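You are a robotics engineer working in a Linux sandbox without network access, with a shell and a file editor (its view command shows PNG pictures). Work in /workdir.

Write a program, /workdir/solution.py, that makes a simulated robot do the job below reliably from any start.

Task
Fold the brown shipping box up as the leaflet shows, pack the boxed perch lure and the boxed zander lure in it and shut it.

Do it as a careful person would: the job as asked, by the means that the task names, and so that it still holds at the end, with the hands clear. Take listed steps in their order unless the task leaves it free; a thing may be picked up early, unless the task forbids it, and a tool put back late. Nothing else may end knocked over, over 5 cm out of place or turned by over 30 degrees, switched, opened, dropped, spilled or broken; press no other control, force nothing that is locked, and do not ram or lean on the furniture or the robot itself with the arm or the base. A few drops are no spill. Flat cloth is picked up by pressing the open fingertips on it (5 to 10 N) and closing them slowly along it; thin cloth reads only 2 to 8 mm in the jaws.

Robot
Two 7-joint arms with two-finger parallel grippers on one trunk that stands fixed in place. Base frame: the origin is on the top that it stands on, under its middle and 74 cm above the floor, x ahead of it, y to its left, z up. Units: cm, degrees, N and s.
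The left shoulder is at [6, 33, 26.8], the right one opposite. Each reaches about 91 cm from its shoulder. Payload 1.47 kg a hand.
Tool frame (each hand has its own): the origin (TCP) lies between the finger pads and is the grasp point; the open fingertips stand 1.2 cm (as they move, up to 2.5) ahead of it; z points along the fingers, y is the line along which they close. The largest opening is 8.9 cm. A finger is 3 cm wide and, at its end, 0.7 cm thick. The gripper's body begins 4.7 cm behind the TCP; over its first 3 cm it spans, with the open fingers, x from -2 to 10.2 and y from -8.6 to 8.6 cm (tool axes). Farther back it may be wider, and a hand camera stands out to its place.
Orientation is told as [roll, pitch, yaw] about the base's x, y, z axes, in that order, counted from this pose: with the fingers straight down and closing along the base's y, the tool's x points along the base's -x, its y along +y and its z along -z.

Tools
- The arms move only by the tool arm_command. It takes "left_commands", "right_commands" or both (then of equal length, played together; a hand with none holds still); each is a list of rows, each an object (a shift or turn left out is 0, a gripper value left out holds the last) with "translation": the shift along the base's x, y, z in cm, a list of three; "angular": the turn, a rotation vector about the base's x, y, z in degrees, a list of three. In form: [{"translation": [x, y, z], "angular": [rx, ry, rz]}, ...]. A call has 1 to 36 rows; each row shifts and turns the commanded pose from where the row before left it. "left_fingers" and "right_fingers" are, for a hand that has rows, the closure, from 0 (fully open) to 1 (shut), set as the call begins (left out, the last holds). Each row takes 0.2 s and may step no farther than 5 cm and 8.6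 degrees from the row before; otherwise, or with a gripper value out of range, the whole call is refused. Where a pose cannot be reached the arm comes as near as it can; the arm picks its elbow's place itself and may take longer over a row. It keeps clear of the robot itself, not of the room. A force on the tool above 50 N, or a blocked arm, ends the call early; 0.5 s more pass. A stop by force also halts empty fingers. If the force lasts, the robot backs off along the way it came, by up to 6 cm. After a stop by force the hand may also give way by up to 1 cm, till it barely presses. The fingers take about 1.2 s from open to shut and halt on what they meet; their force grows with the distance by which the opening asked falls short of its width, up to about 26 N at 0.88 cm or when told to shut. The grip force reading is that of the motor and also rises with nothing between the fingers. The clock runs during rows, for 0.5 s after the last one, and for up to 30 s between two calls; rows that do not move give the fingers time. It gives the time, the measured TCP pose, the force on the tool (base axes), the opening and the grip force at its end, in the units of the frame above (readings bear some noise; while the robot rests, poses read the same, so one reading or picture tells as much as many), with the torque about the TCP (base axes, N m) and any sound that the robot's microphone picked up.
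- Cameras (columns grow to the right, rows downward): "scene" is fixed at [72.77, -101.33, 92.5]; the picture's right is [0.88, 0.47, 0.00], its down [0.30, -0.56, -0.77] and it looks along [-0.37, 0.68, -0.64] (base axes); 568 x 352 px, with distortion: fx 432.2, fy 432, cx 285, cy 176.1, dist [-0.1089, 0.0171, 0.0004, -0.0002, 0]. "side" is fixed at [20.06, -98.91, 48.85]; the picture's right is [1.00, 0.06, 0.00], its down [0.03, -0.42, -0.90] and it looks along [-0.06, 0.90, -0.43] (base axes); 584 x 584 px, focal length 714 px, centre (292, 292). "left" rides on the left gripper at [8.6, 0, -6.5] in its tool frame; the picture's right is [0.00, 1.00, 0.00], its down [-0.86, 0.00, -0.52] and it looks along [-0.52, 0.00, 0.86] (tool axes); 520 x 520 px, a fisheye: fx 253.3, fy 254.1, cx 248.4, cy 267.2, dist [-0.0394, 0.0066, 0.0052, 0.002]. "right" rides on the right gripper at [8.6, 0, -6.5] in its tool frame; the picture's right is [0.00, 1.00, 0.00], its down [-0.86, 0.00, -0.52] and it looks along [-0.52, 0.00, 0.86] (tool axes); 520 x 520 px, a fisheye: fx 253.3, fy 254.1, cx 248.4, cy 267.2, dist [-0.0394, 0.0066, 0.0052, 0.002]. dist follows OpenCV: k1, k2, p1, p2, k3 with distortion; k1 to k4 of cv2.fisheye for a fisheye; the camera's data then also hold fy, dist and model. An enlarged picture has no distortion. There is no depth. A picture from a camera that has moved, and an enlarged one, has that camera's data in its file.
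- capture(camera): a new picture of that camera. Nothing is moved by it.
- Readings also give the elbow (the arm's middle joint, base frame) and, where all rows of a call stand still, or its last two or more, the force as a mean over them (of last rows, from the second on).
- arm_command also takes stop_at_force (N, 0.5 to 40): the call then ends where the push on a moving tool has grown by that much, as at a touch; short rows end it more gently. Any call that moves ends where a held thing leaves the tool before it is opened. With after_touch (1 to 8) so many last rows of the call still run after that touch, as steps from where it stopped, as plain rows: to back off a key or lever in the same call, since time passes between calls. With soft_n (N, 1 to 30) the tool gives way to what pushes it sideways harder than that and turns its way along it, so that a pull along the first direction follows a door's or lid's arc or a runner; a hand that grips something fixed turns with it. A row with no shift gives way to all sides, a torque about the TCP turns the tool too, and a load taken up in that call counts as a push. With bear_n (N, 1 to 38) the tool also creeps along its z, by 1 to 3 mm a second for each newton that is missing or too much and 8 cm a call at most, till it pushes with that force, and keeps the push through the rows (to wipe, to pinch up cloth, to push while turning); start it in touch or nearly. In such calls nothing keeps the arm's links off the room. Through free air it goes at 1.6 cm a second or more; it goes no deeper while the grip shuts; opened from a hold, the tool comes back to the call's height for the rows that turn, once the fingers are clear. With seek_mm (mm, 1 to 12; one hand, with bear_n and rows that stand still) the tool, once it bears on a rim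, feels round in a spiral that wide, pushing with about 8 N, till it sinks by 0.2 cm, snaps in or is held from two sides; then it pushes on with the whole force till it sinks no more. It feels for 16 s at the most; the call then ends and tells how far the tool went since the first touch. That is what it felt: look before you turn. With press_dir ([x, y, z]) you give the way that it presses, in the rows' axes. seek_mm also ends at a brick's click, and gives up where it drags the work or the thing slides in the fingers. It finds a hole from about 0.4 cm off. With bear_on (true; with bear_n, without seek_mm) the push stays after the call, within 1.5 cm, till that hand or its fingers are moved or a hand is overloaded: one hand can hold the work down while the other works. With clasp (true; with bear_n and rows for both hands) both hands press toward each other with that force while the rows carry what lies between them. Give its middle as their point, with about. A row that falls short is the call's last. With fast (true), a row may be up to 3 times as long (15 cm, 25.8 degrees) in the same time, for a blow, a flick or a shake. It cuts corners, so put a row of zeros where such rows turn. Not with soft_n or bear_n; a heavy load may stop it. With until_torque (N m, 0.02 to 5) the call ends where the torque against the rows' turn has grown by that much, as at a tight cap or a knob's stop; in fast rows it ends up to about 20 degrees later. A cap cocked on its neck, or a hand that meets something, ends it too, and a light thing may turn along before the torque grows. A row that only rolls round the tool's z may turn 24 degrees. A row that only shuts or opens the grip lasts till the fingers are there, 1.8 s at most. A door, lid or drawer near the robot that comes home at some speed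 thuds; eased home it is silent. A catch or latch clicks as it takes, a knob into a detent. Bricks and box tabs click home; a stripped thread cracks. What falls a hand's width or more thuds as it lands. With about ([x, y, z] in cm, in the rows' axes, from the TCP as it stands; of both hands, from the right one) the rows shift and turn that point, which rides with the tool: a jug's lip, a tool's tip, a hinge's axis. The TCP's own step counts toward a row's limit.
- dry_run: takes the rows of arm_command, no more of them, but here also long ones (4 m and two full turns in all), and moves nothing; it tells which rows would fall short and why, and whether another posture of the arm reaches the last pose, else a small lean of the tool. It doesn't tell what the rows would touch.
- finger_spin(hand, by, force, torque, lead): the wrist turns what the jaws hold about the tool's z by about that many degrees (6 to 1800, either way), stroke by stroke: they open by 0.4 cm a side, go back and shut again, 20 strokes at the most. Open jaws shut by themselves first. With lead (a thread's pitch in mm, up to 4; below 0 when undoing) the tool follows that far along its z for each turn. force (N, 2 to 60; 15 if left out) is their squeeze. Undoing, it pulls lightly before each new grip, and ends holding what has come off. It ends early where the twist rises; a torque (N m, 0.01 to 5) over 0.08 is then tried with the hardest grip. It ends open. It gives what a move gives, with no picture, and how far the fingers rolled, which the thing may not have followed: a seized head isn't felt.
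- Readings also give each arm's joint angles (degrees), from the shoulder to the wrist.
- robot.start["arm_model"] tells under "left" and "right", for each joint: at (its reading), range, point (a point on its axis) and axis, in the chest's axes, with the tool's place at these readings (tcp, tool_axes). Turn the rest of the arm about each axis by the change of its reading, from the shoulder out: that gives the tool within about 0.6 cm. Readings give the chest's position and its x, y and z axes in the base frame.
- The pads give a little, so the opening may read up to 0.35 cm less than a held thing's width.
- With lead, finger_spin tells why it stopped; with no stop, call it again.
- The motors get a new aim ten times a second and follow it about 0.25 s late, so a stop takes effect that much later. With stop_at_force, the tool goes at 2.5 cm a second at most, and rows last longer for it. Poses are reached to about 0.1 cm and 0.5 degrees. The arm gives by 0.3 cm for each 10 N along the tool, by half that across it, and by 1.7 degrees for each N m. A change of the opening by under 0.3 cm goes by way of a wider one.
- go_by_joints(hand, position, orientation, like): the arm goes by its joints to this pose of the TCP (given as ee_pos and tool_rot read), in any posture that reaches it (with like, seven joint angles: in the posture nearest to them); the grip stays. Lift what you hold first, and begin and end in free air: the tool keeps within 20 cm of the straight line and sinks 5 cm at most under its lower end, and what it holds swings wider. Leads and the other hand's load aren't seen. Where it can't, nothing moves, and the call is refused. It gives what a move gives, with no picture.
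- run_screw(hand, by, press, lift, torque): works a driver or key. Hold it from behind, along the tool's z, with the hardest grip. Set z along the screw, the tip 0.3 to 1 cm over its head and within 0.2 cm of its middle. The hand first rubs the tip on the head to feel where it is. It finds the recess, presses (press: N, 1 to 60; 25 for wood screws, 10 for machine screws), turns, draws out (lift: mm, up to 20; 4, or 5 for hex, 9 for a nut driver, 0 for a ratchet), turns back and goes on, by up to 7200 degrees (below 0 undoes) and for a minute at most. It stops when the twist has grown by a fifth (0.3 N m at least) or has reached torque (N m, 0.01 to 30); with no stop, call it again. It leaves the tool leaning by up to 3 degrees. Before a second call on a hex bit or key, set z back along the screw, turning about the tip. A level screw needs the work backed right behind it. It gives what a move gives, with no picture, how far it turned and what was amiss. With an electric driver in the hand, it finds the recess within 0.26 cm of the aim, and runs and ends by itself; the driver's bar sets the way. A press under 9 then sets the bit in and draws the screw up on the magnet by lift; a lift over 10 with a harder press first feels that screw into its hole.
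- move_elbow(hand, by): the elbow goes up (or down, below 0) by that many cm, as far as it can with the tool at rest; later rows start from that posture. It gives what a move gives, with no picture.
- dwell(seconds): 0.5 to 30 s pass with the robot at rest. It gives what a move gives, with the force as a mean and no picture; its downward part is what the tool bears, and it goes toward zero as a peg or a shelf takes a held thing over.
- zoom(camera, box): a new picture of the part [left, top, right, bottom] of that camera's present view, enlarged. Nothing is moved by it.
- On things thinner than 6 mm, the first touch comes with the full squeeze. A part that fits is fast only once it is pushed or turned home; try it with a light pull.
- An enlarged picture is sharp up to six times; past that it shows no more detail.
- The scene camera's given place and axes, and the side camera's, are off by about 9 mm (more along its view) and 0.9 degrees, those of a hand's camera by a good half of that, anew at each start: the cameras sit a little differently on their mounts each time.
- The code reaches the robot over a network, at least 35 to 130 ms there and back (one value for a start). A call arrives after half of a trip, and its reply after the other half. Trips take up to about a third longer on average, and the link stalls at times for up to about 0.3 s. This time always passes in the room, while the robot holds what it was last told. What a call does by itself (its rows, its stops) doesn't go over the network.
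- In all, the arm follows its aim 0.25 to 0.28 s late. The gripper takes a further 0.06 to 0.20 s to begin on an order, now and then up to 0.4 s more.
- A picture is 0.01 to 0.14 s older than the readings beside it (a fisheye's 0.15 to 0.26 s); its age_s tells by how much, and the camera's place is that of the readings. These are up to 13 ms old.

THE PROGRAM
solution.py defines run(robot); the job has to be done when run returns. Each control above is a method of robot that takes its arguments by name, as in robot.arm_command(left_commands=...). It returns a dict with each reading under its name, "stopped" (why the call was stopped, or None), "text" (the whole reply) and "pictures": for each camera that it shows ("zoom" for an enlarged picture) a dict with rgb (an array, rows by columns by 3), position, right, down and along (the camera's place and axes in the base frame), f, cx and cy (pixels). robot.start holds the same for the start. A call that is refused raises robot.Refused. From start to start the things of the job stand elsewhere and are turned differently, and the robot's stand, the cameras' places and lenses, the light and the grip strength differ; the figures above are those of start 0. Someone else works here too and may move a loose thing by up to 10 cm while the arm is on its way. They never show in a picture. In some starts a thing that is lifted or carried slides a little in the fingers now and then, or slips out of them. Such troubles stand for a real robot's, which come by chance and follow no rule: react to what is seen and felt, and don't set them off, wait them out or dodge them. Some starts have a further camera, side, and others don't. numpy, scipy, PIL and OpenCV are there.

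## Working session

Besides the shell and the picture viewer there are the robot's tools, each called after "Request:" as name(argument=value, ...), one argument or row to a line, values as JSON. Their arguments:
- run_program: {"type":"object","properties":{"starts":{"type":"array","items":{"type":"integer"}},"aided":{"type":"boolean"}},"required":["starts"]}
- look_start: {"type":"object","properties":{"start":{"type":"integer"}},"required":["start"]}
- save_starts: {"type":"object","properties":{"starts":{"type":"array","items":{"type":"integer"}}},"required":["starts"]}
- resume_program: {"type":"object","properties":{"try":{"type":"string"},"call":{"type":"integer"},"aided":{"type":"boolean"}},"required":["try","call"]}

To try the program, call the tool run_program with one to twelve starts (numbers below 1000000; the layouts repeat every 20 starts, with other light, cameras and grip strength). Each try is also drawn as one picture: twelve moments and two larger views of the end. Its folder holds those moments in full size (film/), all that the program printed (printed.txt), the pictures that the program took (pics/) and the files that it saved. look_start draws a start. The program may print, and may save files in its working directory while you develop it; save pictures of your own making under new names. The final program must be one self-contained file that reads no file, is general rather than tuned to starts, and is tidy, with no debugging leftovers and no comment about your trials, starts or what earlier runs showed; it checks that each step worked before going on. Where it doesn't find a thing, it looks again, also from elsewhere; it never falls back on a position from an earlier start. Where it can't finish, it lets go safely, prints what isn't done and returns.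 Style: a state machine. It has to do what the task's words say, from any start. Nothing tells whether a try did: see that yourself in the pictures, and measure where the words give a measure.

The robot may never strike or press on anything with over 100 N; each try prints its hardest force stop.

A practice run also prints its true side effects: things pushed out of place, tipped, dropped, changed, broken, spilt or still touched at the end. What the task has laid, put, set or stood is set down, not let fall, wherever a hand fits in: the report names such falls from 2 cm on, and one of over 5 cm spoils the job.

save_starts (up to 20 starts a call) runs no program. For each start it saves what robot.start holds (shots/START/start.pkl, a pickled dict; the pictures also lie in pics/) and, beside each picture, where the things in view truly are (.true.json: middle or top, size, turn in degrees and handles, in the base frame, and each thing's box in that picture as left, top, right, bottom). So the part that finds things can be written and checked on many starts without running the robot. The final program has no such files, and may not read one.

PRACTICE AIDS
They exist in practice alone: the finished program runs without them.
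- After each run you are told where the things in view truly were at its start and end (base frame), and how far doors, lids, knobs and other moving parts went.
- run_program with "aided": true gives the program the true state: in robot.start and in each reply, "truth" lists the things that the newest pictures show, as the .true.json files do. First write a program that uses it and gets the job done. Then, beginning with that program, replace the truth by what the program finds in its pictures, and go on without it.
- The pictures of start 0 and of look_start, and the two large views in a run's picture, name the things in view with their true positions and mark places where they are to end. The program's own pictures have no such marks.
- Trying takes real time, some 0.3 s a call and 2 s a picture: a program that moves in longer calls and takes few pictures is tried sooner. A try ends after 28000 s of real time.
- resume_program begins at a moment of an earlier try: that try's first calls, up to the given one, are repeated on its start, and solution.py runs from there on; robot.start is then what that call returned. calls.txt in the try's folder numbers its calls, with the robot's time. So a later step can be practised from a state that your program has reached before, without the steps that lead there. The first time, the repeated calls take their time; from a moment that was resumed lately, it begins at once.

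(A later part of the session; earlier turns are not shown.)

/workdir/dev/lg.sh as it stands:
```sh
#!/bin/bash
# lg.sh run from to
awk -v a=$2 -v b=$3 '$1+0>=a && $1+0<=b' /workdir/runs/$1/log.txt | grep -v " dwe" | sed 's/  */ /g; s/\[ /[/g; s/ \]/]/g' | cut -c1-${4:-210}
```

Request:
run_program(
  starts=[36,70,74,78,41,42,43,57],
  aided=true,
)

```text
start 36: the program ran to its end; ended at 1258 s after 623 calls; force stops 2, the hardest at 56 N; side effects: none; picture: runs/068_start36/film.png
truly, at the start (base frame, cm): brown shipping box middle [16.7, -14.1, 0.2], turned -20.0 degrees; boxed perch lure middle [8.6, -69.3, 1.9], turned -14.0 degrees; brown shipping box inside top [16.7, -14.0, 0.3], turned -20.0 degrees; boxed zander lure middle [10.6, -61.0, 1.9], turned -14.0 degrees; shipping box leaflet middle [51.6, -13.6, 13.3], turned -86.0 degrees; brown shipping box right lid wing middle [33.9, 0.1, 0.2], turned to 0.0 degrees (shut 90.0, open 0.0); order board middle [10.5, -61.7, 0.6], turned -14.0 degrees; boxed roach lure middle [12.7, -52.6, 1.9], turned -14.0 degrees; brown shipping box right back ear middle [31.6, -9.8, 0.2], turned to 0.0 degrees (shut 90.0, open 0.0); brown shipping box lid middle [23.3, 3.6, 0.2], turned to -0.0 degrees (shut 90.0, open 0.0); brown shipping box lid flap middle [26.3, 11.8, 0.2], turned to -0.0 degrees (shut 90.0, open 0.0); brown shipping box right side middle [28.4, -18.4, 0.2], turned to -0.0 degrees (shut 90.0, open 0.0); brown shipping box back wall middle [20.1, -5.0, 0.2], turned to -0.0 degrees (shut 90.0, open 0.0); brown shipping box right front ear middle [25.1, -27.1, 0.2], turned to -0.0 degrees (shut 90.0, open 0.0); brown shipping box left lid wing middle [12.9, 7.8, 0.2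], turned to 0.0 degrees (shut 90.0, open 0.0); brown shipping box inner wall middle [11.0, -29.5, 0.2], turned to 0.0 degrees (shut 90.0, open 0.0)
truly, at the end (base frame, cm): brown shipping box middle [27.2, -2.4, 0.2], turned 180.0 degrees; boxed perch lure middle [27.2, -0.1, 1.3], turned 179.0 degrees; brown shipping box inside top [27.2, -2.6, 0.3], turned 180.0 degrees; boxed zander lure middle [27.1, -6.0, 1.3], turned 180.0 degrees; brown shipping box wall top middle [27.2, 3.9, 6.3], turned to 84.6 degrees (shut 90.0, open 0.0); brown shipping box lid middle [27.2, -3.2, 6.3], turned to 91.4 degrees (shut 90.0, open 0.0); brown shipping box lid flap middle [27.2, 3.1, 3.8], turned to 88.4 degrees (shut 90.0, open 0.0); brown shipping box inner wall middle [27.2, 3.5, 3.3], turned to 94.7 degrees (shut 90.0, open 0.0); brown shipping box front wall middle [27.2, 4.2, 3.2], turned to 89.6 degrees (shut 90.0, open 0.0); brown shipping box left front ear middle [33.7, 3.9, 3.2], turned to 89.6 degrees (shut 90.0, open 0.0); brown shipping box back wall middle [27.1, -9.2, 3.2], turned to 87.9 degrees (shut 90.0, open 0.0); brown shipping box right front ear middle [20.7, 4.0, 3.2], turned to 89.6 degrees (shut 90.0, open 0.0); brown shipping box left back ear middle [33.6, -8.8, 3.2], turned to 89.5 degrees (shut 90.0, open 0.0); brown shipping box right back ear middle [20.6, -8.7, 3.2], turned to 89.6 degrees (shut 90.0, open 0.0); brown shipping box left lid wing middle [36.1, -2.9, 4.1], turned to 90.6 degrees (shut 90.0, open 0.0); brown shipping box right lid wing middle [18.3, -2.7, 4.1], turned to 91.1 degrees (shut 90.0, open 0.0)
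truly, parts that move: brown shipping box right lid wing turns from 90 (shut) to 0 (open) degrees: 0 at the start, 0 to 158.7 on the way, 91.1 at the end; brown shipping box right back ear turns from 90 (shut) to 0 (open) degrees: 0 at the start, -38.7 to 148.6 on the way, 89.6 at the end; brown shipping box lid turns from 90 (shut) to 0 (open) degrees: -0 at the start, -4.6 to 91.5 on the way, 91.4 at the end; brown shipping box lid flap turns from 90 (shut) to 0 (open) degrees: -0 at the start, -0 to 134.4 on the way, 88.4 at the end; brown shipping box right side turns from 90 (shut) to 0 (open) degrees: -0 at the start, -0 to 149.7 on the way, 89.2 at the end; brown shipping box back wall turns from 90 (shut) to 0 (open) degrees: -0 at the start, -0.7 to 90.4 on the way, 87.9 at the end; brown shipping box right front ear turns from 90 (shut) to 0 (open) degrees: -0 at the start, -38.8 to 150.2 on the way, 89.6 at the end; brown shipping box left lid wing turns from 90 (shut) to 0 (open) degrees: 0 at the start, 0 to 158.7 on the way, 90.6 at the end
274     measure fw 50/51 wt 48/57 iw 36/26 lead 148 OFF
331 Setback: stopped in row 3 (left hand): the force on the tool passed its limit at 56 N (the readings are from after the stop); the 
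337 Not done yet: crease the right wing.
347 Setback: stopped in row 3 (left hand): the force on the tool passed its limit at 56 N (the readings are from after the stop); the 
353 Not done yet: crease the right wing.
620 The box is folded, packed and shut.

start 70: the program ran to its end; ended at 1383 s after 698 calls; force stops 0; side effects: none; picture: runs/068_start70/film.png
truly, at the start (base frame, cm): brown shipping box middle [8.3, 15.3, 0.2], turned 92.0 degrees; boxed perch lure middle [17.6, 53.5, 1.9], turned 84.0 degrees; brown shipping box inside top [8.1, 15.3, 0.3], turned 92.0 degrees; boxed zander lure middle [9.0, 54.3, 1.9], turned 84.0 degrees; boxed roach lure middle [0.5, 55.2, 1.9], turned 84.0 degrees; order board middle [9.8, 54.3, 0.6], turned 84.0 degrees; brown shipping box inner wall middle [24.7, 15.8, 0.2], turned to -0.0 degrees (shut 90.0, open 0.0); brown shipping box wall top middle [21.4, 15.7, 0.2], turned to -0.0 degrees (shut 90.0, open 0.0); brown shipping box left front ear middle [17.9, 3.1, 0.2], turned to -0.0 degrees (shut 90.0, open 0.0); brown shipping box front wall middle [18.0, 15.6, 0.2], turned to -0.0 degrees (shut 90.0, open 0.0)
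truly, at the end (base frame, cm): brown shipping box middle [24.1, 0.5, 0.2], turned -177.0 degrees; boxed perch lure middle [24.3, 2.9, 1.3], turned -178.0 degrees; brown shipping box inside top [24.1, 0.4, 0.3], turned -177.0 degrees; boxed zander lure middle [24.4, -2.8, 1.3], turned -178.0 degrees; brown shipping box wall top middle [23.8, 6.9, 6.3], turned to 86.4 degrees (shut 90.0, open 0.0); brown shipping box lid middle [24.1, -0.2, 6.3], turned to 91.4 degrees (shut 90.0, open 0.0); brown shipping box lid flap middle [23.9, 6.0, 3.8], turned to 88.4 degrees (shut 90.0, open 0.0); brown shipping box inner wall middle [23.8, 6.5, 3.3], turned to 92.9 degrees (shut 90.0, open 0.0); brown shipping box front wall middle [23.8, 7.2, 3.2], turned to 89.6 degrees (shut 90.0, open 0.0); brown shipping box left front ear middle [30.3, 7.2, 3.2], turned to 89.6 degrees (shut 90.0, open 0.0); brown shipping box back wall middle [24.4, -6.2, 3.2], turned to 87.9 degrees (shut 90.0, open 0.0); brown shipping box right front ear middle [17.3, 6.6, 3.2], turned to 89.6 degrees (shut 90.0, open 0.0); brown shipping box right back ear middle [17.9, -6.1, 3.2], turned to 89.5 degrees (shut 90.0, open 0.0); brown shipping box left lid wing middle [33.1, 0.5, 4.1], turned to 90.4 degrees (shut 90.0, open 0.0); brown shipping box right lid wing middle [15.3, -0.2, 4.1], turned to 92.6 degrees (shut 90.0, open 0.0); brown shipping box left side middle [33.5, 0.9, 3.2], turned to 89.8 degrees (shut 90.0, open 0.0)
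truly, parts that move: brown shipping box inner wall turns from 90 (shut) to 0 (open) degrees: -0 at the start, -0 to 109.6 on the way, 92.9 at the end; brown shipping box wall top turns from 90 (shut) to 0 (open) degrees: -0 at the start, -0 to 98.2 on the way, 86.4 at the end; brown shipping box left front ear turns from 90 (shut) to 0 (open) degrees: -0 at the start, -44 to 149.3 on the way, 89.6 at the end; brown shipping box front wall turns from 90 (shut) to 0 (open) degrees: -0 at the start, -0.2 to 90.4 on the way, 89.6 at the end; brown shipping box right front ear turns from 90 (shut) to 0 (open) degrees: -0 at the start, -51 to 152.2 on the way, 89.6 at the end; brown shipping box right side turns from 90 (shut) to 0 (open) degrees: -0 at the start, -0 to 152.9 on the way, 89.2 at the end; brown shipping box left side turns from 90 (shut) to 0 (open) degrees: -0 at the start, -0 to 151 on the way, 89.8 at the end; brown shipping box back wall turns from 90 (shut) to 0 (open) degrees: -0 at the start, -0.6 to 90.4 on the way, 87.9 at the end
259 Setback: the right arm cannot go there.
264 Not done yet: fold the right back ear in.
338     measure fw 50/51 wt 48/57 iw 34/24 lead 53 OFF
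613 Setback: the left arm cannot go there.
619 Setback: the left arm cannot go there.
695 The box is folded, packed and shut.

start 74: the program ran to its end; ended at 1376 s after 691 calls; force stops 0; side effects: none; picture: runs/068_start74/film.png
truly, at the start (base frame, cm): brown shipping box middle [18.2, 15.4, 0.2], turned 146.0 degrees; boxed perch lure middle [-0.3, 49.3, 1.9], turned -89.0 degrees; brown shipping box inside top [18.1, 15.2, 0.3], turned 146.0 degrees; boxed zander lure middle [8.3, 49.5, 1.9], turned -89.0 degrees; brown shipping box left side middle [28.5, 8.4, 0.2], turned to -0.0 degrees (shut 90.0, open 0.0); order board middle [7.5, 49.5, 0.6], turned -89.0 degrees; brown shipping box left front ear middle [33.7, 16.1, 0.2], turned to -0.0 degrees (shut 90.0, open 0.0); boxed roach lure middle [16.9, 49.7, 1.9], turned -89.0 degrees; brown shipping box left back ear middle [23.3, 0.8, 0.2], turned to 0.0 degrees (shut 90.0, open 0.0); brown shipping box front wall middle [23.6, 23.5, 0.2], turned to -0.0 degrees (shut 90.0, open 0.0); brown shipping box wall top middle [25.5, 26.3, 0.2], turned to 0.0 degrees (shut 90.0, open 0.0); brown shipping box left lid wing middle [16.7, -6.8, 0.2], turned to 0.0 degrees (shut 90.0, open 0.0); brown shipping box inner wall middle [27.3, 29.0, 0.2], turned to 0.0 degrees (shut 90.0, open 0.0); brown shipping box back wall middle [12.7, 7.3, 0.2], turned to -0.0 degrees (shut 90.0, open 0.0); brown shipping box lid middle [7.6, -0.3, 0.2], turned to -0.0 degrees (shut 90.0, open 0.0); brown shipping box right front ear middle [13.0, 30.0, 0.2], turned to -0.0 degrees (shut 90.0, open 0.0)
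truly, at the end (base frame, cm): brown shipping box middle [27.0, 8.6, 0.2], turned -4.0 degrees; boxed perch lure middle [27.0, 6.3, 1.3], turned -4.0 degrees; brown shipping box inside top [27.0, 8.8, 0.3], turned -4.0 degrees; boxed zander lure middle [27.3, 12.2, 1.3], turned -4.0 degrees; brown shipping box wall top middle [26.5, 2.3, 6.3], turned to 83.9 degrees (shut 90.0, open 0.0); brown shipping box lid middle [27.0, 9.3, 6.3], turned to 91.4 degrees (shut 90.0, open 0.0); brown shipping box lid flap middle [26.6, 3.1, 3.8], turned to 88.4 degrees (shut 90.0, open 0.0); brown shipping box inner wall middle [26.5, 2.6, 3.3], turned to 95.4 degrees (shut 90.0, open 0.0); brown shipping box front wall middle [26.5, 1.9, 3.2], turned to 89.6 degrees (shut 90.0, open 0.0); brown shipping box right front ear middle [33.0, 1.8, 3.2], turned to 89.6 degrees (shut 90.0, open 0.0); brown shipping box back wall middle [27.5, 15.4, 3.2], turned to 87.9 degrees (shut 90.0, open 0.0); brown shipping box left front ear middle [20.0, 2.7, 3.2], turned to 89.6 degrees (shut 90.0, open 0.0); brown shipping box right back ear middle [33.9, 14.5, 3.2], turned to 89.5 degrees (shut 90.0, open 0.0); brown shipping box left back ear middle [21.0, 15.4, 3.2], turned to 89.5 degrees (shut 90.0, open 0.0); brown shipping box right lid wing middle [35.9, 8.3, 4.1], turned to 90.1 degrees (shut 90.0, open 0.0); brown shipping box left lid wing middle [18.2, 9.6, 4.1], turned to 92.5 degrees (shut 90.0, open 0.0)
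truly, parts that move: brown shipping box left side turns from 90 (shut) to 0 (open) degrees: -0 at the start, -0 to 151.2 on the way, 89.7 at the end; brown shipping box left front ear turns from 90 (shut) to 0 (open) degrees: -0 at the start, -44.5 to 149.6 on the way, 89.6 at the end; brown shipping box left back ear turns from 90 (shut) to 0 (open) degrees: 0 at the start, -44.4 to 148.6 on the way, 89.5 at the end; brown shipping box front wall turns from 90 (shut) to 0 (open) degrees: -0 at the start, -0 to 90.4 on the way, 89.6 at the end; brown shipping box wall top turns from 90 (shut) to 0 (open) degrees: 0 at the start, 0 to 98.1 on the way, 83.9 at the end; brown shipping box left lid wing turns from 90 (shut) to 0 (open) degrees: 0 at the start, -0.1 to 161 on the way, 92.5 at the end; brown shipping box inner wall turns from 90 (shut) to 0 (open) degrees: 0 at the start, 0 to 108.7 on the way, 95.4 at the end; brown shipping box back wall turns from 90 (shut) to 0 (open) degrees: -0 at the start, -0.5 to 90.4 on the way, 87.9 at the end
284     measure fw 48/51 wt 48/57 iw 38/25 lead 63 OFF
313     measure fw 89/90 wt 75/82 iw 78/98 lead 11 OFF
313 Not done yet: lock the front wall.
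340     measure fw 89/90 wt 75/83 iw 78/96 lead 8 OFF
340 Not done yet: lock the front wall.
688 The box is folded, packed and shut.

start 78: the program ran to its end; ended at 1210 s after 605 calls; force stops 0; side effects: none; picture: runs/068_start78/film.png
truly, at the start (base frame, cm): brown shipping box middle [3.8, 13.5, 0.2], turned 173.0 degrees; boxed perch lure middle [11.0, 49.7, 1.9], turned 27.0 degrees; brown shipping box inside top [3.8, 13.4, 0.3], turned 173.0 degrees; boxed zander lure middle [7.1, 57.4, 1.9], turned 27.0 degrees; boxed roach lure middle [3.2, 65.0, 1.9], turned 27.0 degrees; order board middle [7.5, 56.6, 0.6], turned 27.0 degrees; brown shipping box left side middle [16.2, 12.1, 0.2], turned to -0.0 degrees (shut 90.0, open 0.0); brown shipping box left back ear middle [15.1, 2.9, 0.2], turned to 0.0 degrees (shut 90.0, open 0.0); brown shipping box left front ear middle [17.2, 21.3, 0.2], turned to -0.0 degrees (shut 90.0, open 0.0); brown shipping box left lid wing middle [12.6, -6.9, 0.2], turned to 0.0 degrees (shut 90.0, open 0.0)
truly, at the end (base frame, cm): brown shipping box middle [24.1, 0.4, 0.2], turned -176.0 degrees; boxed perch lure middle [24.1, 2.7, 1.3], turned -175.0 degrees; brown shipping box inside top [24.1, 0.2, 0.3], turned -176.0 degrees; boxed zander lure middle [24.6, -3.2, 1.3], turned 4.0 degrees; brown shipping box wall top middle [23.7, 6.7, 6.3], turned to 83.5 degrees (shut 90.0, open 0.0); brown shipping box lid middle [24.2, -0.3, 6.3], turned to 91.4 degrees (shut 90.0, open 0.0); brown shipping box lid flap middle [23.7, 5.9, 3.8], turned to 88.4 degrees (shut 90.0, open 0.0); brown shipping box inner wall middle [23.7, 6.3, 3.3], turned to 95.8 degrees (shut 90.0, open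 0.0); brown shipping box front wall middle [23.6, 7.0, 3.2], turned to 89.6 degrees (shut 90.0, open 0.0); brown shipping box left front ear middle [30.1, 7.2, 3.2], turned to 89.6 degrees (shut 90.0, open 0.0); brown shipping box back wall middle [24.6, -6.4, 3.2], turned to 87.9 degrees (shut 90.0, open 0.0); brown shipping box right front ear middle [17.2, 6.3, 3.2], turned to 89.6 degrees (shut 90.0, open 0.0); brown shipping box left back ear middle [31.0, -5.5, 3.2], turned to 89.5 degrees (shut 90.0, open 0.0); brown shipping box left lid wing middle [33.1, 0.6, 4.1], turned to 89.1 degrees (shut 90.0, open 0.0); brown shipping box right lid wing middle [15.3, -0.6, 4.1], turned to 92.2 degrees (shut 90.0, open 0.0); brown shipping box left side middle [33.5, 1.0, 3.2], turned to 89.7 degrees (shut 90.0, open 0.0)
truly, parts that move: brown shipping box left side turns from 90 (shut) to 0 (open) degrees: -0 at the start, -0 to 147.1 on the way, 89.7 at the end; brown shipping box left back ear turns from 90 (shut) to 0 (open) degrees: 0 at the start, -27.9 to 151.1 on the way, 89.5 at the end; brown shipping box left front ear turns from 90 (shut) to 0 (open) degrees: -0 at the start, -27.9 to 150.1 on the way, 89.6 at the end; brown shipping box left lid wing turns from 90 (shut) to 0 (open) degrees: 0 at the start, 0 to 159.4 on the way, 89.1 at the end; brown shipping box front wall turns from 90 (shut) to 0 (open) degrees: -0 at the start, -0.2 to 90.4 on the way, 89.6 at the end; brown shipping box wall top turns from 90 (shut) to 0 (open) degrees: 0 at the start, 0 to 98.1 on the way, 83.5 at the end; brown shipping box inner wall turns from 90 (shut) to 0 (open) degrees: 0 at the start, 0 to 109.2 on the way, 95.8 at the end; brown shipping box back wall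 turns from 90 (shut) to 0 (open) degrees: -0 at the start, -0.6 to 90.4 on the way, 87.9 at the end
204 Setback: the right arm cannot go there.
209 Not done yet: fold the right back ear in.
262     measure fw 48/51 wt 48/57 iw 48/25 lead 61 OFF
553 Setback: the left arm cannot go there.
602 The box is folded, packed and shut.

start 41: the program ran to its end; ended at 1112 s after 530 calls; force stops 0; side effects: none; picture: runs/068_start41/film.png
truly, at the start (base frame, cm): brown shipping box middle [24.9, -8.4, 0.2], turned 80.0 degrees; boxed perch lure middle [29.8, 30.1, 1.9], turned 174.0 degrees; brown shipping box inside top [24.7, -8.3, 0.3], turned 80.0 degrees; boxed zander lure middle [28.9, 21.6, 1.9], turned 174.0 degrees; order board middle [29.0, 22.4, 0.6], turned 174.0 degrees; boxed roach lure middle [28.0, 13.0, 1.9], turned 174.0 degrees; brown shipping box wall top middle [37.8, -10.7, 0.2], turned to -0.0 degrees (shut 90.0, open 0.0); brown shipping box inner wall middle [41.1, -11.3, 0.2], turned to -0.0 degrees (shut 90.0, open 0.0); brown shipping box front wall middle [34.5, -10.1, 0.2], turned to -0.0 degrees (shut 90.0, open 0.0); brown shipping box right front ear middle [36.2, 2.2, 0.2], turned to -0.0 degrees (shut 90.0, open 0.0); brown shipping box right side middle [27.1, 3.9, 0.2], turned to -0.0 degrees (shut 90.0, open 0.0); brown shipping box left front ear middle [31.8, -22.3, 0.2], turned to -0.0 degrees (shut 90.0, open 0.0); brown shipping box left side middle [22.7, -20.6, 0.2], turned to -0.0 degrees (shut 90.0, open 0.0); brown shipping box right back ear middle [18.0, 5.5, 0.2], turned to 0.0 degrees (shut 90.0, open 0.0); brown shipping box back wall middle [15.3, -6.6, 0.2], turned to -0.0 degrees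 (shut 90.0, open 0.0); brown shipping box left back ear middle [13.6, -19.0, 0.2], turned to 0.0 degrees (shut 90.0, open 0.0)
truly, at the end (base frame, cm): brown shipping box middle [29.6, -8.2, 0.2], turned -179.0 degrees; boxed perch lure middle [29.6, -5.9, 1.3], turned -180.0 degrees; brown shipping box inside top [29.6, -8.4, 0.3], turned -179.0 degrees; brown shipping box wall top middle [29.5, -1.9, 6.3], turned to 83.0 degrees (shut 90.0, open 0.0); brown shipping box lid middle [29.6, -8.9, 6.3], turned to 91.4 degrees (shut 90.0, open 0.0); brown shipping box lid flap middle [29.5, -2.7, 3.8], turned to 88.4 degrees (shut 90.0, open 0.0); brown shipping box inner wall middle [29.5, -2.2, 3.3], turned to 96.3 degrees (shut 90.0, open 0.0); brown shipping box front wall middle [29.5, -1.5, 3.2], turned to 89.6 degrees (shut 90.0, open 0.0); brown shipping box left front ear middle [36.0, -1.8, 3.2], turned to 89.6 degrees (shut 90.0, open 0.0); brown shipping box back wall middle [29.6, -15.0, 3.2], turned to 87.9 degrees (shut 90.0, open 0.0); brown shipping box right front ear middle [23.0, -2.0, 3.2], turned to 89.6 degrees (shut 90.0, open 0.0); brown shipping box left back ear middle [36.1, -14.5, 3.2], turned to 89.5 degrees (shut 90.0, open 0.0); brown shipping box right back ear middle [23.1, -14.6, 3.2], turned to 89.5 degrees (shut 90.0, open 0.0); brown shipping box left lid wing middle [38.5, -8.5, 4.1], turned to 90.1 degrees (shut 90.0, open 0.0); brown shipping box right lid wing middle [20.7, -8.7, 4.1], turned to 93.0 degrees (shut 90.0, open 0.0); brown shipping box left side middle [39.0, -8.1, 3.2], turned to 89.6 degrees (shut 90.0, open 0.0)
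truly, parts that move: brown shipping box wall top turns from 90 (shut) to 0 (open) degrees: -0 at the start, -0 to 98.2 on the way, 83 at the end; brown shipping box inner wall turns from 90 (shut) to 0 (open) degrees: -0 at the start, -0 to 109.2 on the way, 96.3 at the end; brown shipping box front wall turns from 90 (shut) to 0 (open) degrees: -0 at the start, -0.1 to 90.4 on the way, 89.6 at the end; brown shipping box right front ear turns from 90 (shut) to 0 (open) degrees: -0 at the start, -41.5 to 150.4 on the way, 89.6 at the end; brown shipping box right side turns from 90 (shut) to 0 (open) degrees: -0 at the start, -0 to 150.4 on the way, 89.2 at the end; brown shipping box left front ear turns from 90 (shut) to 0 (open) degrees: -0 at the start, -49 to 151.2 on the way, 89.6 at the end; brown shipping box left side turns from 90 (shut) to 0 (open) degrees: -0 at the start, -0 to 152.3 on the way, 89.6 at the end; brown shipping box right back ear turns from 90 (shut) to 0 (open) degrees: 0 at the start, -41.4 to 147.2 on the way, 89.5 at the end
241     measure fw 49/50 wt 48/57 iw 46/23 lead 43 OFF
527 The box is folded, packed and shut.

start 42: the program ran to its end; ended at 1176 s after 592 calls; force stops 1, the hardest at 50 N; side effects: none; picture: runs/068_start42/film.png
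truly, at the start (base frame, cm): brown shipping box middle [21.5, -2.6, 0.2], turned 113.0 degrees; boxed perch lure middle [18.7, 31.3, 1.9], turned -89.0 degrees; brown shipping box inside top [21.3, -2.7, 0.3], turned 113.0 degrees; boxed zander lure middle [27.3, 31.3, 1.9], turned -89.0 degrees; brown shipping box inner wall middle [36.6, 3.9, 0.2], turned to 0.0 degrees (shut 90.0, open 0.0); brown shipping box wall top middle [33.5, 2.6, 0.2], turned to 0.0 degrees (shut 90.0, open 0.0); brown shipping box front wall middle [30.4, 1.2, 0.2], turned to -0.0 degrees (shut 90.0, open 0.0); boxed roach lure middle [35.9, 31.4, 1.9], turned -89.0 degrees; order board middle [26.5, 31.3, 0.6], turned -89.0 degrees; brown shipping box left front ear middle [34.9, -10.4, 0.2], turned to -0.0 degrees (shut 90.0, open 0.0); brown shipping box right front ear middle [25.1, 12.5, 0.2], turned to -0.0 degrees (shut 90.0, open 0.0); brown shipping box left side middle [26.4, -14.1, 0.2], turned to -0.0 degrees (shut 90.0, open 0.0); brown shipping box right side middle [16.6, 8.8, 0.2], turned to -0.0 degrees (shut 90.0, open 0.0); brown shipping box back wall middle [12.6, -6.5, 0.2], turned to -0.0 degrees (shut 90.0, open 0.0); brown shipping box left back ear middle [17.9, -17.7, 0.2], turned to 0.0 degrees (shut 90.0, open 0.0); brown shipping box right back ear middle [8.1, 5.1, 0.2], turned to 0.0 degrees (shut 90.0, open 0.0)
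truly, at the end (base frame, cm): brown shipping box middle [36.0, -2.9, 0.2], turned -177.0 degrees; boxed perch lure middle [35.9, -0.5, 1.3], turned 2.0 degrees; brown shipping box inside top [36.0, -3.0, 0.3], turned -177.0 degrees; boxed zander lure middle [36.2, -6.4, 1.3], turned -177.0 degrees; brown shipping box wall top middle [35.6, 3.5, 6.3], turned to 83.0 degrees (shut 90.0, open 0.0); brown shipping box lid middle [36.0, -3.6, 6.3], turned to 91.3 degrees (shut 90.0, open 0.0); brown shipping box lid flap middle [35.6, 2.6, 3.8], turned to 88.5 degrees (shut 90.0, open 0.0); brown shipping box inner wall middle [35.6, 3.1, 3.3], turned to 96.3 degrees (shut 90.0, open 0.0); brown shipping box front wall middle [35.6, 3.8, 3.2], turned to 89.6 degrees (shut 90.0, open 0.0); brown shipping box left front ear middle [42.0, 3.9, 3.2], turned to 89.6 degrees (shut 90.0, open 0.0); brown shipping box right front ear middle [29.1, 3.1, 3.2], turned to 89.6 degrees (shut 90.0, open 0.0); brown shipping box back wall middle [36.4, -9.6, 3.2], turned to 87.9 degrees (shut 90.0, open 0.0); brown shipping box left back ear middle [42.8, -8.8, 3.2], turned to 89.5 degrees (shut 90.0, open 0.0); brown shipping box right back ear middle [29.9, -9.6, 3.2], turned to 89.5 degrees (shut 90.0, open 0.0); brown shipping box left lid wing middle [44.9, -2.7, 4.1], turned to 90.4 degrees (shut 90.0, open 0.0); brown shipping box left side middle [45.4, -2.3, 3.2], turned to 89.6 degrees (shut 90.0, open 0.0)
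truly, parts that move: brown shipping box inner wall turns from 90 (shut) to 0 (open) degrees: 0 at the start, 0 to 109.4 on the way, 96.3 at the end; brown shipping box wall top turns from 90 (shut) to 0 (open) degrees: 0 at the start, 0 to 98.2 on the way, 83 at the end; brown shipping box front wall turns from 90 (shut) to 0 (open) degrees: -0 at the start, -0 to 90.4 on the way, 89.6 at the end; brown shipping box left front ear turns from 90 (shut) to 0 (open) degrees: -0 at the start, -47.8 to 149.7 on the way, 89.6 at the end; brown shipping box right front ear turns from 90 (shut) to 0 (open) degrees: -0 at the start, -53.7 to 150.2 on the way, 89.6 at the end; brown shipping box left side turns from 90 (shut) to 0 (open) degrees: -0 at the start, -0 to 152 on the way, 89.6 at the end; brown shipping box right side turns from 90 (shut) to 0 (open) degrees: -0 at the start, -0 to 153.6 on the way, 89.2 at the end; brown shipping box back wall turns from 90 (shut) to 0 (open) degrees: -0 at the start, -0.9 to 90.4 on the way, 87.9 at the end
72 Setback: stopped in row 22 (right hand): the force on the tool passed its limit at 50 N (the readings are from after the stop); th
78 Not done yet: raise the right side.
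263     measure fw 50/50 wt 48/57 iw 47/23 lead 51 OFF
481 Setback: the left arm cannot go there.
589 The box is folded, packed and shut.

start 43: the program ran to its end; ended at 1208 s after 582 calls; force stops 0; side effects: none; picture: runs/068_start43/film.png
truly, at the start (base frame, cm): brown shipping box middle [23.5, -15.1, 0.2], turned 160.0 degrees; boxed perch lure middle [27.2, 36.1, 1.9], turned 164.0 degrees; brown shipping box inside top [23.5, -15.2, 0.3], turned 160.0 degrees; boxed zander lure middle [24.8, 27.9, 1.9], turned 164.0 degrees; brown shipping box left front ear middle [38.4, -10.6, 0.2], turned to -0.0 degrees (shut 90.0, open 0.0); order board middle [25.0, 28.6, 0.6], turned 164.0 degrees; brown shipping box inner wall middle [29.1, 0.4, 0.2], turned to 0.0 degrees (shut 90.0, open 0.0); boxed roach lure middle [22.3, 19.6, 1.9], turned 164.0 degrees; brown shipping box wall top middle [28.0, -2.7, 0.2], turned to 0.0 degrees (shut 90.0, open 0.0); brown shipping box left side middle [35.2, -19.3, 0.2], turned to -0.0 degrees (shut 90.0, open 0.0); brown shipping box front wall middle [26.8, -5.9, 0.2], turned to -0.0 degrees (shut 90.0, open 0.0); brown shipping box left back ear middle [32.1, -28.0, 0.2], turned to 0.0 degrees (shut 90.0, open 0.0); brown shipping box right front ear middle [14.9, -2.1, 0.2], turned to -0.0 degrees (shut 90.0, open 0.0); brown shipping box back wall middle [20.2, -24.2, 0.2], turned to -0.0 degrees (shut 90.0, open 0.0)
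truly, at the end (base frame, cm): brown shipping box middle [30.0, -8.7, 0.2], turned -180.0 degrees; boxed perch lure middle [30.0, -6.2, 1.3], turned -179.0 degrees; brown shipping box inside top [30.0, -8.9, 0.3], turned -180.0 degrees; boxed zander lure middle [30.0, -12.4, 1.3], turned -180.0 degrees; brown shipping box wall top middle [29.9, -2.4, 6.3], turned to 82.4 degrees (shut 90.0, open 0.0); brown shipping box lid middle [30.0, -9.4, 6.3], turned to 91.4 degrees (shut 90.0, open 0.0); brown shipping box lid flap middle [29.9, -3.2, 3.8], turned to 88.4 degrees (shut 90.0, open 0.0); brown shipping box inner wall middle [29.9, -2.8, 3.3], turned to 96.8 degrees (shut 90.0, open 0.0); brown shipping box front wall middle [29.9, -2.0, 3.2], turned to 89.6 degrees (shut 90.0, open 0.0); brown shipping box left front ear middle [36.4, -2.4, 3.2], turned to 89.6 degrees (shut 90.0, open 0.0); brown shipping box back wall middle [30.0, -15.5, 3.2], turned to 87.9 degrees (shut 90.0, open 0.0); brown shipping box right front ear middle [23.4, -2.4, 3.2], turned to 89.6 degrees (shut 90.0, open 0.0); brown shipping box left back ear middle [36.5, -15.0, 3.2], turned to 89.5 degrees (shut 90.0, open 0.0); brown shipping box right back ear middle [23.5, -15.1, 3.2], turned to 89.6 degrees (shut 90.0, open 0.0); brown shipping box left lid wing middle [38.9, -9.1, 4.1], turned to 90.3 degrees (shut 90.0, open 0.0); brown shipping box left side middle [39.4, -8.7, 3.2], turned to 89.8 degrees (shut 90.0, open 0.0)
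truly, parts that move: brown shipping box left front ear turns from 90 (shut) to 0 (open) degrees: -0 at the start, -46.4 to 152.7 on the way, 89.6 at the end; brown shipping box inner wall turns from 90 (shut) to 0 (open) degrees: 0 at the start, 0 to 108.7 on the way, 96.8 at the end; brown shipping box wall top turns from 90 (shut) to 0 (open) degrees: 0 at the start, 0 to 98.1 on the way, 82.4 at the end; brown shipping box left side turns from 90 (shut) to 0 (open) degrees: -0 at the start, -0 to 151.7 on the way, 89.8 at the end; brown shipping box front wall turns from 90 (shut) to 0 (open) degrees: -0 at the start, -0.1 to 90.4 on the way, 89.6 at the end; brown shipping box left back ear turns from 90 (shut) to 0 (open) degrees: 0 at the start, -46.4 to 150.2 on the way, 89.5 at the end; brown shipping box right front ear turns from 90 (shut) to 0 (open) degrees: -0 at the start, -37.1 to 150.4 on the way, 89.6 at the end; brown shipping box back wall turns from 90 (shut) to 0 (open) degrees: -0 at the start, -1.1 to 90.5 on the way, 87.9 at the end
260     measure fw 50/50 wt 48/57 iw 49/23 lead 70 OFF
579 The box is folded, packed and shut.

start 57: the program ran to its end; ended at 1310 s after 627 calls; force stops 0; side effects: none; picture: runs/068_start57/film.png
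truly, at the start (base frame, cm): brown shipping box middle [18.7, 4.0, 0.2], turned 140.0 degrees; boxed perch lure middle [36.3, 44.1, 1.9], turned 76.0 degrees; brown shipping box inside top [18.6, 3.8, 0.3], turned 140.0 degrees; boxed zander lure middle [27.9, 46.1, 1.9], turned 76.0 degrees; order board middle [28.7, 45.9, 0.6], turned 76.0 degrees; brown shipping box left front ear middle [34.2, 3.0, 0.2], turned to -0.0 degrees (shut 90.0, open 0.0); boxed roach lure middle [19.6, 48.1, 1.9], turned 76.0 degrees; brown shipping box left side middle [28.3, -4.1, 0.2], turned to -0.0 degrees (shut 90.0, open 0.0); brown shipping box wall top middle [27.2, 14.0, 0.2], turned to 0.0 degrees (shut 90.0, open 0.0); brown shipping box front wall middle [25.0, 11.4, 0.2], turned to -0.0 degrees (shut 90.0, open 0.0); brown shipping box inner wall middle [29.3, 16.5, 0.2], turned to 0.0 degrees (shut 90.0, open 0.0); brown shipping box left back ear middle [22.3, -11.1, 0.2], turned to 0.0 degrees (shut 90.0, open 0.0); brown shipping box back wall middle [12.5, -3.5, 0.2], turned to -0.0 degrees (shut 90.0, open 0.0); brown shipping box right front ear middle [15.2, 19.1, 0.2], turned to -0.0 degrees (shut 90.0, open 0.0); brown shipping box right side middle [9.2, 12.0, 0.2], turned to -0.0 degrees (shut 90.0, open 0.0)
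truly, at the end (base frame, cm): brown shipping box middle [30.1, -8.4, 0.2], turned -180.0 degrees; boxed perch lure middle [30.0, -6.1, 1.3], turned -180.0 degrees; brown shipping box inside top [30.1, -8.6, 0.3], turned -180.0 degrees; boxed zander lure middle [30.3, -11.9, 1.3], turned 0.0 degrees; brown shipping box wall top middle [30.1, -2.1, 6.3], turned to 81.5 degrees (shut 90.0, open 0.0); brown shipping box lid middle [30.1, -9.1, 6.3], turned to 91.3 degrees (shut 90.0, open 0.0); brown shipping box lid flap middle [30.1, -2.9, 3.8], turned to 88.5 degrees (shut 90.0, open 0.0); brown shipping box inner wall middle [30.1, -2.5, 3.3], turned to 97.8 degrees (shut 90.0, open 0.0); brown shipping box front wall middle [30.1, -1.8, 3.2], turned to 89.6 degrees (shut 90.0, open 0.0); brown shipping box left front ear middle [36.6, -2.1, 3.2], turned to 89.6 degrees (shut 90.0, open 0.0); brown shipping box right front ear middle [23.6, -2.1, 3.2], turned to 89.6 degrees (shut 90.0, open 0.0); brown shipping box back wall middle [30.1, -15.2, 3.2], turned to 87.9 degrees (shut 90.0, open 0.0); brown shipping box left back ear middle [36.6, -14.8, 3.2], turned to 89.5 degrees (shut 90.0, open 0.0); brown shipping box right back ear middle [23.7, -14.8, 3.2], turned to 89.5 degrees (shut 90.0, open 0.0); brown shipping box left lid wing middle [39.0, -8.8, 4.1], turned to 90.6 degrees (shut 90.0, open 0.0); brown shipping box right lid wing middle [21.3, -8.8, 4.1], turned to 93.5 degrees (shut 90.0, open 0.0)
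truly, parts that move: brown shipping box left front ear turns from 90 (shut) to 0 (open) degrees: -0 at the start, -48.6 to 153.5 on the way, 89.6 at the end; brown shipping box left side turns from 90 (shut) to 0 (open) degrees: -0 at the start, -0 to 152.3 on the way, 89.2 at the end; brown shipping box wall top turns from 90 (shut) to 0 (open) degrees: 0 at the start, -1.2 to 98.2 on the way, 81.5 at the end; brown shipping box front wall turns from 90 (shut) to 0 (open) degrees: -0 at the start, -0 to 90.4 on the way, 89.6 at the end; brown shipping box inner wall turns from 90 (shut) to 0 (open) degrees: 0 at the start, -1 to 109.3 on the way, 97.8 at the end; brown shipping box left back ear turns from 90 (shut) to 0 (open) degrees: 0 at the start, -48.6 to 152.5 on the way, 89.5 at the end; brown shipping box back wall turns from 90 (shut) to 0 (open) degrees: -0 at the start, -0.5 to 90.4 on the way, 87.9 at the end; brown shipping box right front ear turns from 90 (shut) to 0 (open) degrees: -0 at the start, -45.9 to 152 on the way, 89.6 at the end
261 Not done yet: roll the front wall over.
290     measure fw 51/50 wt 48/57 iw 47/23 lead 35 OFF
545 Setback: stopped (left hand): the held thing left the tool; the commanded pose is now the measured one.
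624 The box is folded, packed and shut.
```

```bash
cd /workdir/dev; ./lg.sh 068_start36 318 332 250 | grep -v track; echo; ./lg.sh 068_start42 60 73 250| grep -v track; echo; ./lg.sh 068_start57 240 262 220| grep -v track; echo;  ./lg.sh 068_start57 536 580 200; grep " look" ../runs/068_start41/log.txt | tail -4 | cut -c1-260
```

```text
320 659 look36 [24.1 -2.9 39.] fw=90 iw=95 lbe=86 lfe=90 ls=90 rbe=85 rfe=90 rs=89 wt=85 
320 659 measure fw 91/90 wt 82/85 iw 97/95 lead 6
320 659 PLAY crease crease the right wing [1] right .! at [24.1 -3.1 399.1] score 2.7 cpu 65
321 669 go_ l* tip[-9.6 6.6 17.4] F[0.3 0.1 0.7] o0.0 q[26 -48 43 161 75 55 136] dq1 
322 675 go_ l* tip[-2.5 22.9 12.] F[-0.5 0.4 0.2] o0.0 q[107 -27 -1 158 162 -43 -112] dq2 
323 677 go_ r* tip[17.3 20.9 10.1] F[-0.5 -0.1 0.1] o0.0 q[68 25 0 103 19 46 16] dq0 
327 678 look37 [24.1 -2.9 39.] fw=90 iw=95 lbe=86 lfe=90 ls=90 rbe=85 rfe=90 rs=89 wt=85 
328 679 arm l* tip[-2.4 22.9 11.9] F[-0.2 0.3 0.] o0.0 r* tip[17.4 21. 10.2] F[0.3 0.3 -0.6] o0.0 
329 684 arm stop_at_force=6 l* tip[-2.6 20.4 1.1] F[0.1 -0.6 0.1] o0.0 
330 686 arm stop_at_force=2 l* tip[-2.5 20.2 0.7] F[-0.3 0.5 0.9] o0.0 (touch)
331 687 arm bear_n=26 l* tip[-2.6 20.3 0.6] F[0.5 0.3 6.9] o0.0 stops so far: 1, the hardest at 56 N stopped in row 3 (left hand): the force on the tool passed its limit at 56 N (the readings are from after the stop); the commanded pose is now the me
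331 687 Setback: stopped in row 3 (left hand): the force on the tool passed its limit at 56 N (the readings are from after the stop); the commanded pose is now the measured one.

 61 132 look8 [35.9 -6.1 103.] lbe=-22 lfe=-22 ls=87 
 62 133 arm l* tip[18.5 -0.1 10.1] F[-0.9 0.4 0.2] o0.0 r* tip[-7.1 -0.1 12.1] F[-0.9 0. 0.7] o0.0 
 63 138 arm stop_at_force=6 r* tip[-5.1 -0.1 1.3] F[0.1 1. -0.2] o0.0 
 64 140 arm stop_at_force=2 r* tip[-4.9 -0.1 0.5] F[-0.1 0.8 1.] o0.0 (touch)
 65 142 arm bear_n=22 r* tip[-4.9 -0.1 0.5] F[-1.2 7.4 23.1] o0.0 
 67 143 look9 [36. -6.1 103.] lbe=-22 lfe=-22 ls=87 
 68 148 arm stop_at_force=6 l* tip[17.8 -0.1 0.8] F[0.2 0.1 -0.6] o0.0 r tip[-4.9 -0.1 0.5] F[0.7 6.7 21.7] o0.0 
 69 150 arm stop_at_force=2 l* tip[17.8 -0.2 -0.] F[0.2 0.8 0.1] o0.0 r tip[-4.9 -0.2 0.5] F[0.3 7.1 22.6] o0.0 (touch)
 70 152 arm l* tip[16.9 -0.1 0.] F[2.5 0.2 2.1] o0.0 r tip[-4.9 -0.2 0.5] F[-0.4 5.7 22.3] o0.0 
 71 153 arm l* tip[16.9 -0.1 0.] F[11. 0.4 8.7] o0.0 r tip[-4.9 -0.2 0.5] F[-1.1 7.4 22.7] o0.0 
 72 158 arm l* tip[13.9 -0.1 5.1] F[0.8 -0.2 -0.3] o0.0 stops so far: 1, the hardest at 50 N stopped in row 22 (right hand): the force on the tool passed its limit at 50 N (the readings are from after the stop); the commanded pose is now the m 
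 72 158 Setback: stopped in row 22 (right hand): the force on the tool passed its limit at 50 N (the readings are from after the stop); the commanded pose is now the measured one.

240 527 arm stop_at_force=6 l tip[-1.2 2.9 0.6] F[-6.4 9.5 33.3] o0.0 r* tip[1. -21.9 0.6] F[-0.4 0.1 -0.2] o0.0 
241 529 arm stop_at_force=2 l tip[-1.2 2.9 0.6] F[-5.2 8.4 33.2] o0.0 r* tip[1. -21.9 0.] F[0.2 0.4 -0.4] o0.0 (touch)
242 531 arm l tip[-1.2 2.9 0.6] F[-4.7 7.3 34.4] o0.0 r* tip[1.1 -21.4 0.] F[-1.8 -6.5 -0.2] o0.0 
243 532 arm l tip[-1.2 2.9 0.6] F[-4.7 7.7 33.7] o0.0 r* tip[1.2 -21.3 0.] F[-1. -10.9 0.] o0.0 
244 540 arm l tip[-1.2 2.9 0.5] F[-3.8 7.8 32.7] o0.0 r* tip[1.1 -16.7 9.2] F[0.6 -0.3 -0.3] o0.0 
245 542 arm l tip[-1.2 2.9 0.5] F[-4.2 7.1 32.3] o0.0 r* tip[1.1 -15.6 10.] F[0. 0.6 0.8] o0.0 
246 546 arm l tip[-1.1 2.8 0.6] F[-3.5 7.5 32.5] o0.0 r* tip[1.1 -8.5 9.9] F[0.9 1.2 -0.8] o0.0 
247 553 arm l tip[-1.1 2.8 0.6] F[-4.3 6.4 32.5] o0.0 r* tip[1.2 -1.1 4.3] F[0.1 -0. 0.6] o0.0 
248 555 arm l tip[-1.1 2.8 0.6] F[-3.7 7.1 31.6] o0.0 r* tip[1.2 -1.9 2.] F[1. 0.4 0.1] o0.0 
250 564 arm l tip[-1.1 2.8 0.6] F[-3.6 6.2 33.3] o0.0 r* tip[1.2 -5.9 13.] F[0. 0.2 0.] o0.0 
251 565 arm bear_n=5 l* tip[-1.4 3.2 0.6] F[0.8 -1.8 5.5] o0.0 
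252 567 arm l* tip[-3.1 5.7 11.4] F[-0.4 0.3 -0.2] o0.0 
255 568 look31 [39.1 -21.4 0.] fw=2 lbe=88 lfe=88 ls=88 rbe=86 rfe=87 rs=87 
255 568 measure fw 3/2 wt 0/-1 iw -4/-1 lead 7
256 574 go_ r* tip[-8.9 -11.9 52.] F[-0.5 -0.2 1.2] o0.0 q[-18 -29 9 88 5 121 56] dq0 
257 576 go_ l* tip[0.8 1.7 20.] F[0.2 -0.5 -0.2] o0.0 q[56 31 2 75 -1 74 128] dq2 
258 579 arm l* tip[0.8 1.7 21.2] F[-1. 0.4 0.3] o8.8 r* tip[-9. -11.9 53.2] F[-0.9 0.5 0.2] o8.9 
261 580 look32 [39.1 -21.4 0.] fw=2 lbe=88 lfe=88 ls=88 rbe=86 rfe=87 rs=87 
261 580 measure fw 3/2 wt 0/-1 iw -4/-1 lead 22
261 580 Not done yet: roll the front wall over.
261 580 PLAY roll_front roll the front wall over [0] right .. at [39.1 -21.3 360.2] score 7.0 cpu 60
262 587 arm l* tip[0.7 1.9 19.9] F[-0.8 -0.4 -1.] o0.0 r* tip[-9.1 -11.7 52.] F[-0.3 -0.4 0.1] o0.0 

536 1151 arm l* tip[-0. 0. 10.] F[0.6 -0.8 0.] o6.8 
540 1152 look63 [33.3 -17.9 170.] bw=41 flap=75 fw=90 iw=98 lbe=88 lfe=90 ls=89 lw=91 rbe=87 rfe=90 rs=90 rw=94 wt=81 p[33.6, -15.6, 1.3]170 z[34.0, 3.8, 1.0]-90
540 1152 track zander moved [0. -0. 0.] error [-0.1 0.1 0.2] 0.3 quality 0.92 96 
541 1153 arm l* tip[0.1 -0. 10.1] F[0. 0.7 0.3] o6.8 
542 1157 arm stop_at_force=6 l* tip[0.1 -0.1 1.1] F[-1. -1.1 -0.3] o6.8 
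543 1160 arm l* tip[0.1 -0.1 0.7] F[0.2 -0.1 -0.2] o4.8 
544 1161 arm l* tip[0.1 -0.1 6.6] F[0.2 0.1 0.1] o4.7 
544 1161 PLAY put_case pack the zander lure [0] left .. at [33.2 -18.2 170.9] score 7.5 cpu 105
545 1163 go_ l* tip[2.8 -22.1 6.8] F[1. -0.4 -0.2] o0.0 q[134 35 -90 138 46 52 102] dq68 stopped (left hand): the held thing left the tool; the commanded pose is now the measured one 
545 1163 Setback: stopped (left hand): the held thing left the tool; the commanded pose is now the measured one.
547 1166 arm l* tip[2.9 -22. 14.7] F[0.1 0.7 -0.2] o0.0 
550 1167 look64 [33.3 -17.9 170.] bw=41 flap=75 fw=90 iw=98 lbe=88 lfe=90 ls=89 lw=91 rbe=87 rfe=90 rs=90 rw=94 wt=81 p[33.6, -15.6, 1.3]170 z[33.9, 4.0, 1.0]-90
550 1167 track box moved [0.1 0.1 -0.3] error [-0. -0.2 0.6] -0.0 quality 0.94 237 
551 1170 go_ l* tip[0.9 -22.8 20.4] F[0. -0.7 -0.6] o0.0 q[155 24 -118 127 23 66 35] dq1 
552 1173 arm l* tip[0.9 -22.7 21.6] F[0.5 -0.1 0.] o8.9 
555 1174 look65 [33.3 -17.9 170.] bw=41 flap=75 fw=90 iw=98 lbe=88 lfe=90 ls=89 lw=91 rbe=87 rfe=90 rs=90 rw=94 wt=81 p[33.6, -15.6, 1.3]170 z[33.9, 4.0, 1.0]-90
555 1174 track zander moved [-0.1 -0.1 0.3] error [-0. -0.1 0.6] 0.3 quality 0.95 96 
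555 1174 PLAY pick_case pack the zander lure [] left .. at [33.9 3.9 90.6] score 9.2 cpu 106
556 1177 arm l* tip[0.5 -2.1 20.5] F[-0.3 -0.2 0.1] o6.8 
557 1179 go_ l* tip[0. -0. 10.] F[-0.5 0.3 0.3] o6.8 q[139 36 -97 137 44 57 104] dq1 
561 1180 look66 [33.3 -17.9 170.] bw=41 flap=75 fw=90 iw=98 lbe=88 lfe=90 ls=89 lw=91 rbe=87 rfe=90 rs=90 rw=94 wt=81 p[33.6, -15.6, 1.3]170 z[33.9, 4.0, 1.0]-90
561 1180 track zander moved [-0. 0.1 -0.3] error [-0.1 0. 0.3] 0.3 quality 0.92 95 
562 1181 arm l* tip[0.1 0. 10.] F[-0.1 0.1 -0.5] o6.8 
563 1185 arm stop_at_force=6 l* tip[0.1 0.1 1.] F[-0.6 0.1 -0.1] o6.8 
564 1188 arm l* tip[0.1 0.1 0.5] F[0.5 0.3 0.3] o4.8 
565 1189 arm l* tip[0. 0.1 6.7] F[0.2 0.5 0.1] o4.8 
565 1189 PLAY put_case pack the zander lure [0] left .. at [33.3 -18.1 170.6] score 7.7 cpu 107
566 1192 go_ l* tip[3.3 -13.8 10.7] F[1.1 -0.5 -1.1] o4.8 q[126 15 -73 128 19 49 32] dq3 
567 1196 go_ l* tip[0. 2.7 9.6] F[0.4 -0. -0.4] o4.8 q[66 31 -3 92 2 56 -127] dq3 
571 1197 look67 [33.3 -17.9 170.] bw=41 flap=75 fw=90 iw=98 lbe=88 lfe=90 ls=89 lw=91 rbe=87 rfe=90 rs=90 rw=94 wt=81 p[33.6, -15.6, 1.3]170 z[32.9, -20.8, 9.7]-9
571 1197 track box moved [0. 0. -0.3] error [0. -0.2 0.3] -0.0 quality 0.84 234 
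573 1199 look68 [33.3 -17.9 170.] bw=41 flap=75 fw=90 iw=98 lbe=88 lfe=90 ls=89 lw=91 rbe=87 rfe=90 rs=90 rw=94 wt=81 p[33.6, -15.6, 1.3]170 z[32.9, -20.8, 9.7]-9
574 1200 arm l* tip[-0.1 2.6 9.5] F[-0.4 -0.2 0.2] o4.8 
575 1201 arm l* tip[-0.1 2.9 8.7] F[-0.4 -0.2 -0.3] o4.8 
576 1203 arm stop_at_force=6 l* tip[-0.1 2.9 5.2] F[-0.7 -0.5 -0.8] o4.8 
577 1209 arm stop_at_force=2 l* tip[-0.2 3.5 1.8] F[-0.4 -0.9 0.4] o4.8 (touch)
578 1211 arm l* tip[-0.2 3.4 1.9] F[0. 0.3 -0.5] o5.6 
579 1213 arm l* tip[-0.2 4.2 4.8] F[0.2 -0.1 0.4] o5.6 
580 1214 arm l* tip[-0.1 3.1 14.8] F[0.3 0.4 0.7] o5.6 
500  1038 look60 [  29.6   -8.8 -180. ] bw=40 flap=79 fw=90 iw=96 lbe=86 lfe=90 ls=90 lw=90 lid=-4 rbe=85 rfe=90 rs=89 rw=94 wt=83 
508  1052 look61 [  29.6   -8.8 -180. ] bw=40 flap=79 fw=90 iw=96 lbe=86 lfe=90 ls=90 lw=90 lid=-4 rbe=85 rfe=90 rs=89 rw=94 wt=83 
526  1103 look62 [  29.6   -8.2 -179. ] bw=88 flap=88 fw=90 iw=96 lbe=90 lfe=90 ls=90 lw=90 lid=91 rbe=90 rfe=90 rs=89 rw=93 wt=83 
530  1112 look63 [  29.6   -8.2 -179. ] bw=88 flap=88 fw=90 iw=96 lbe=90 lfe=90 ls=90 lw=90 lid=91 rbe=90 rfe=90 rs=89 rw=93 wt=83 
```

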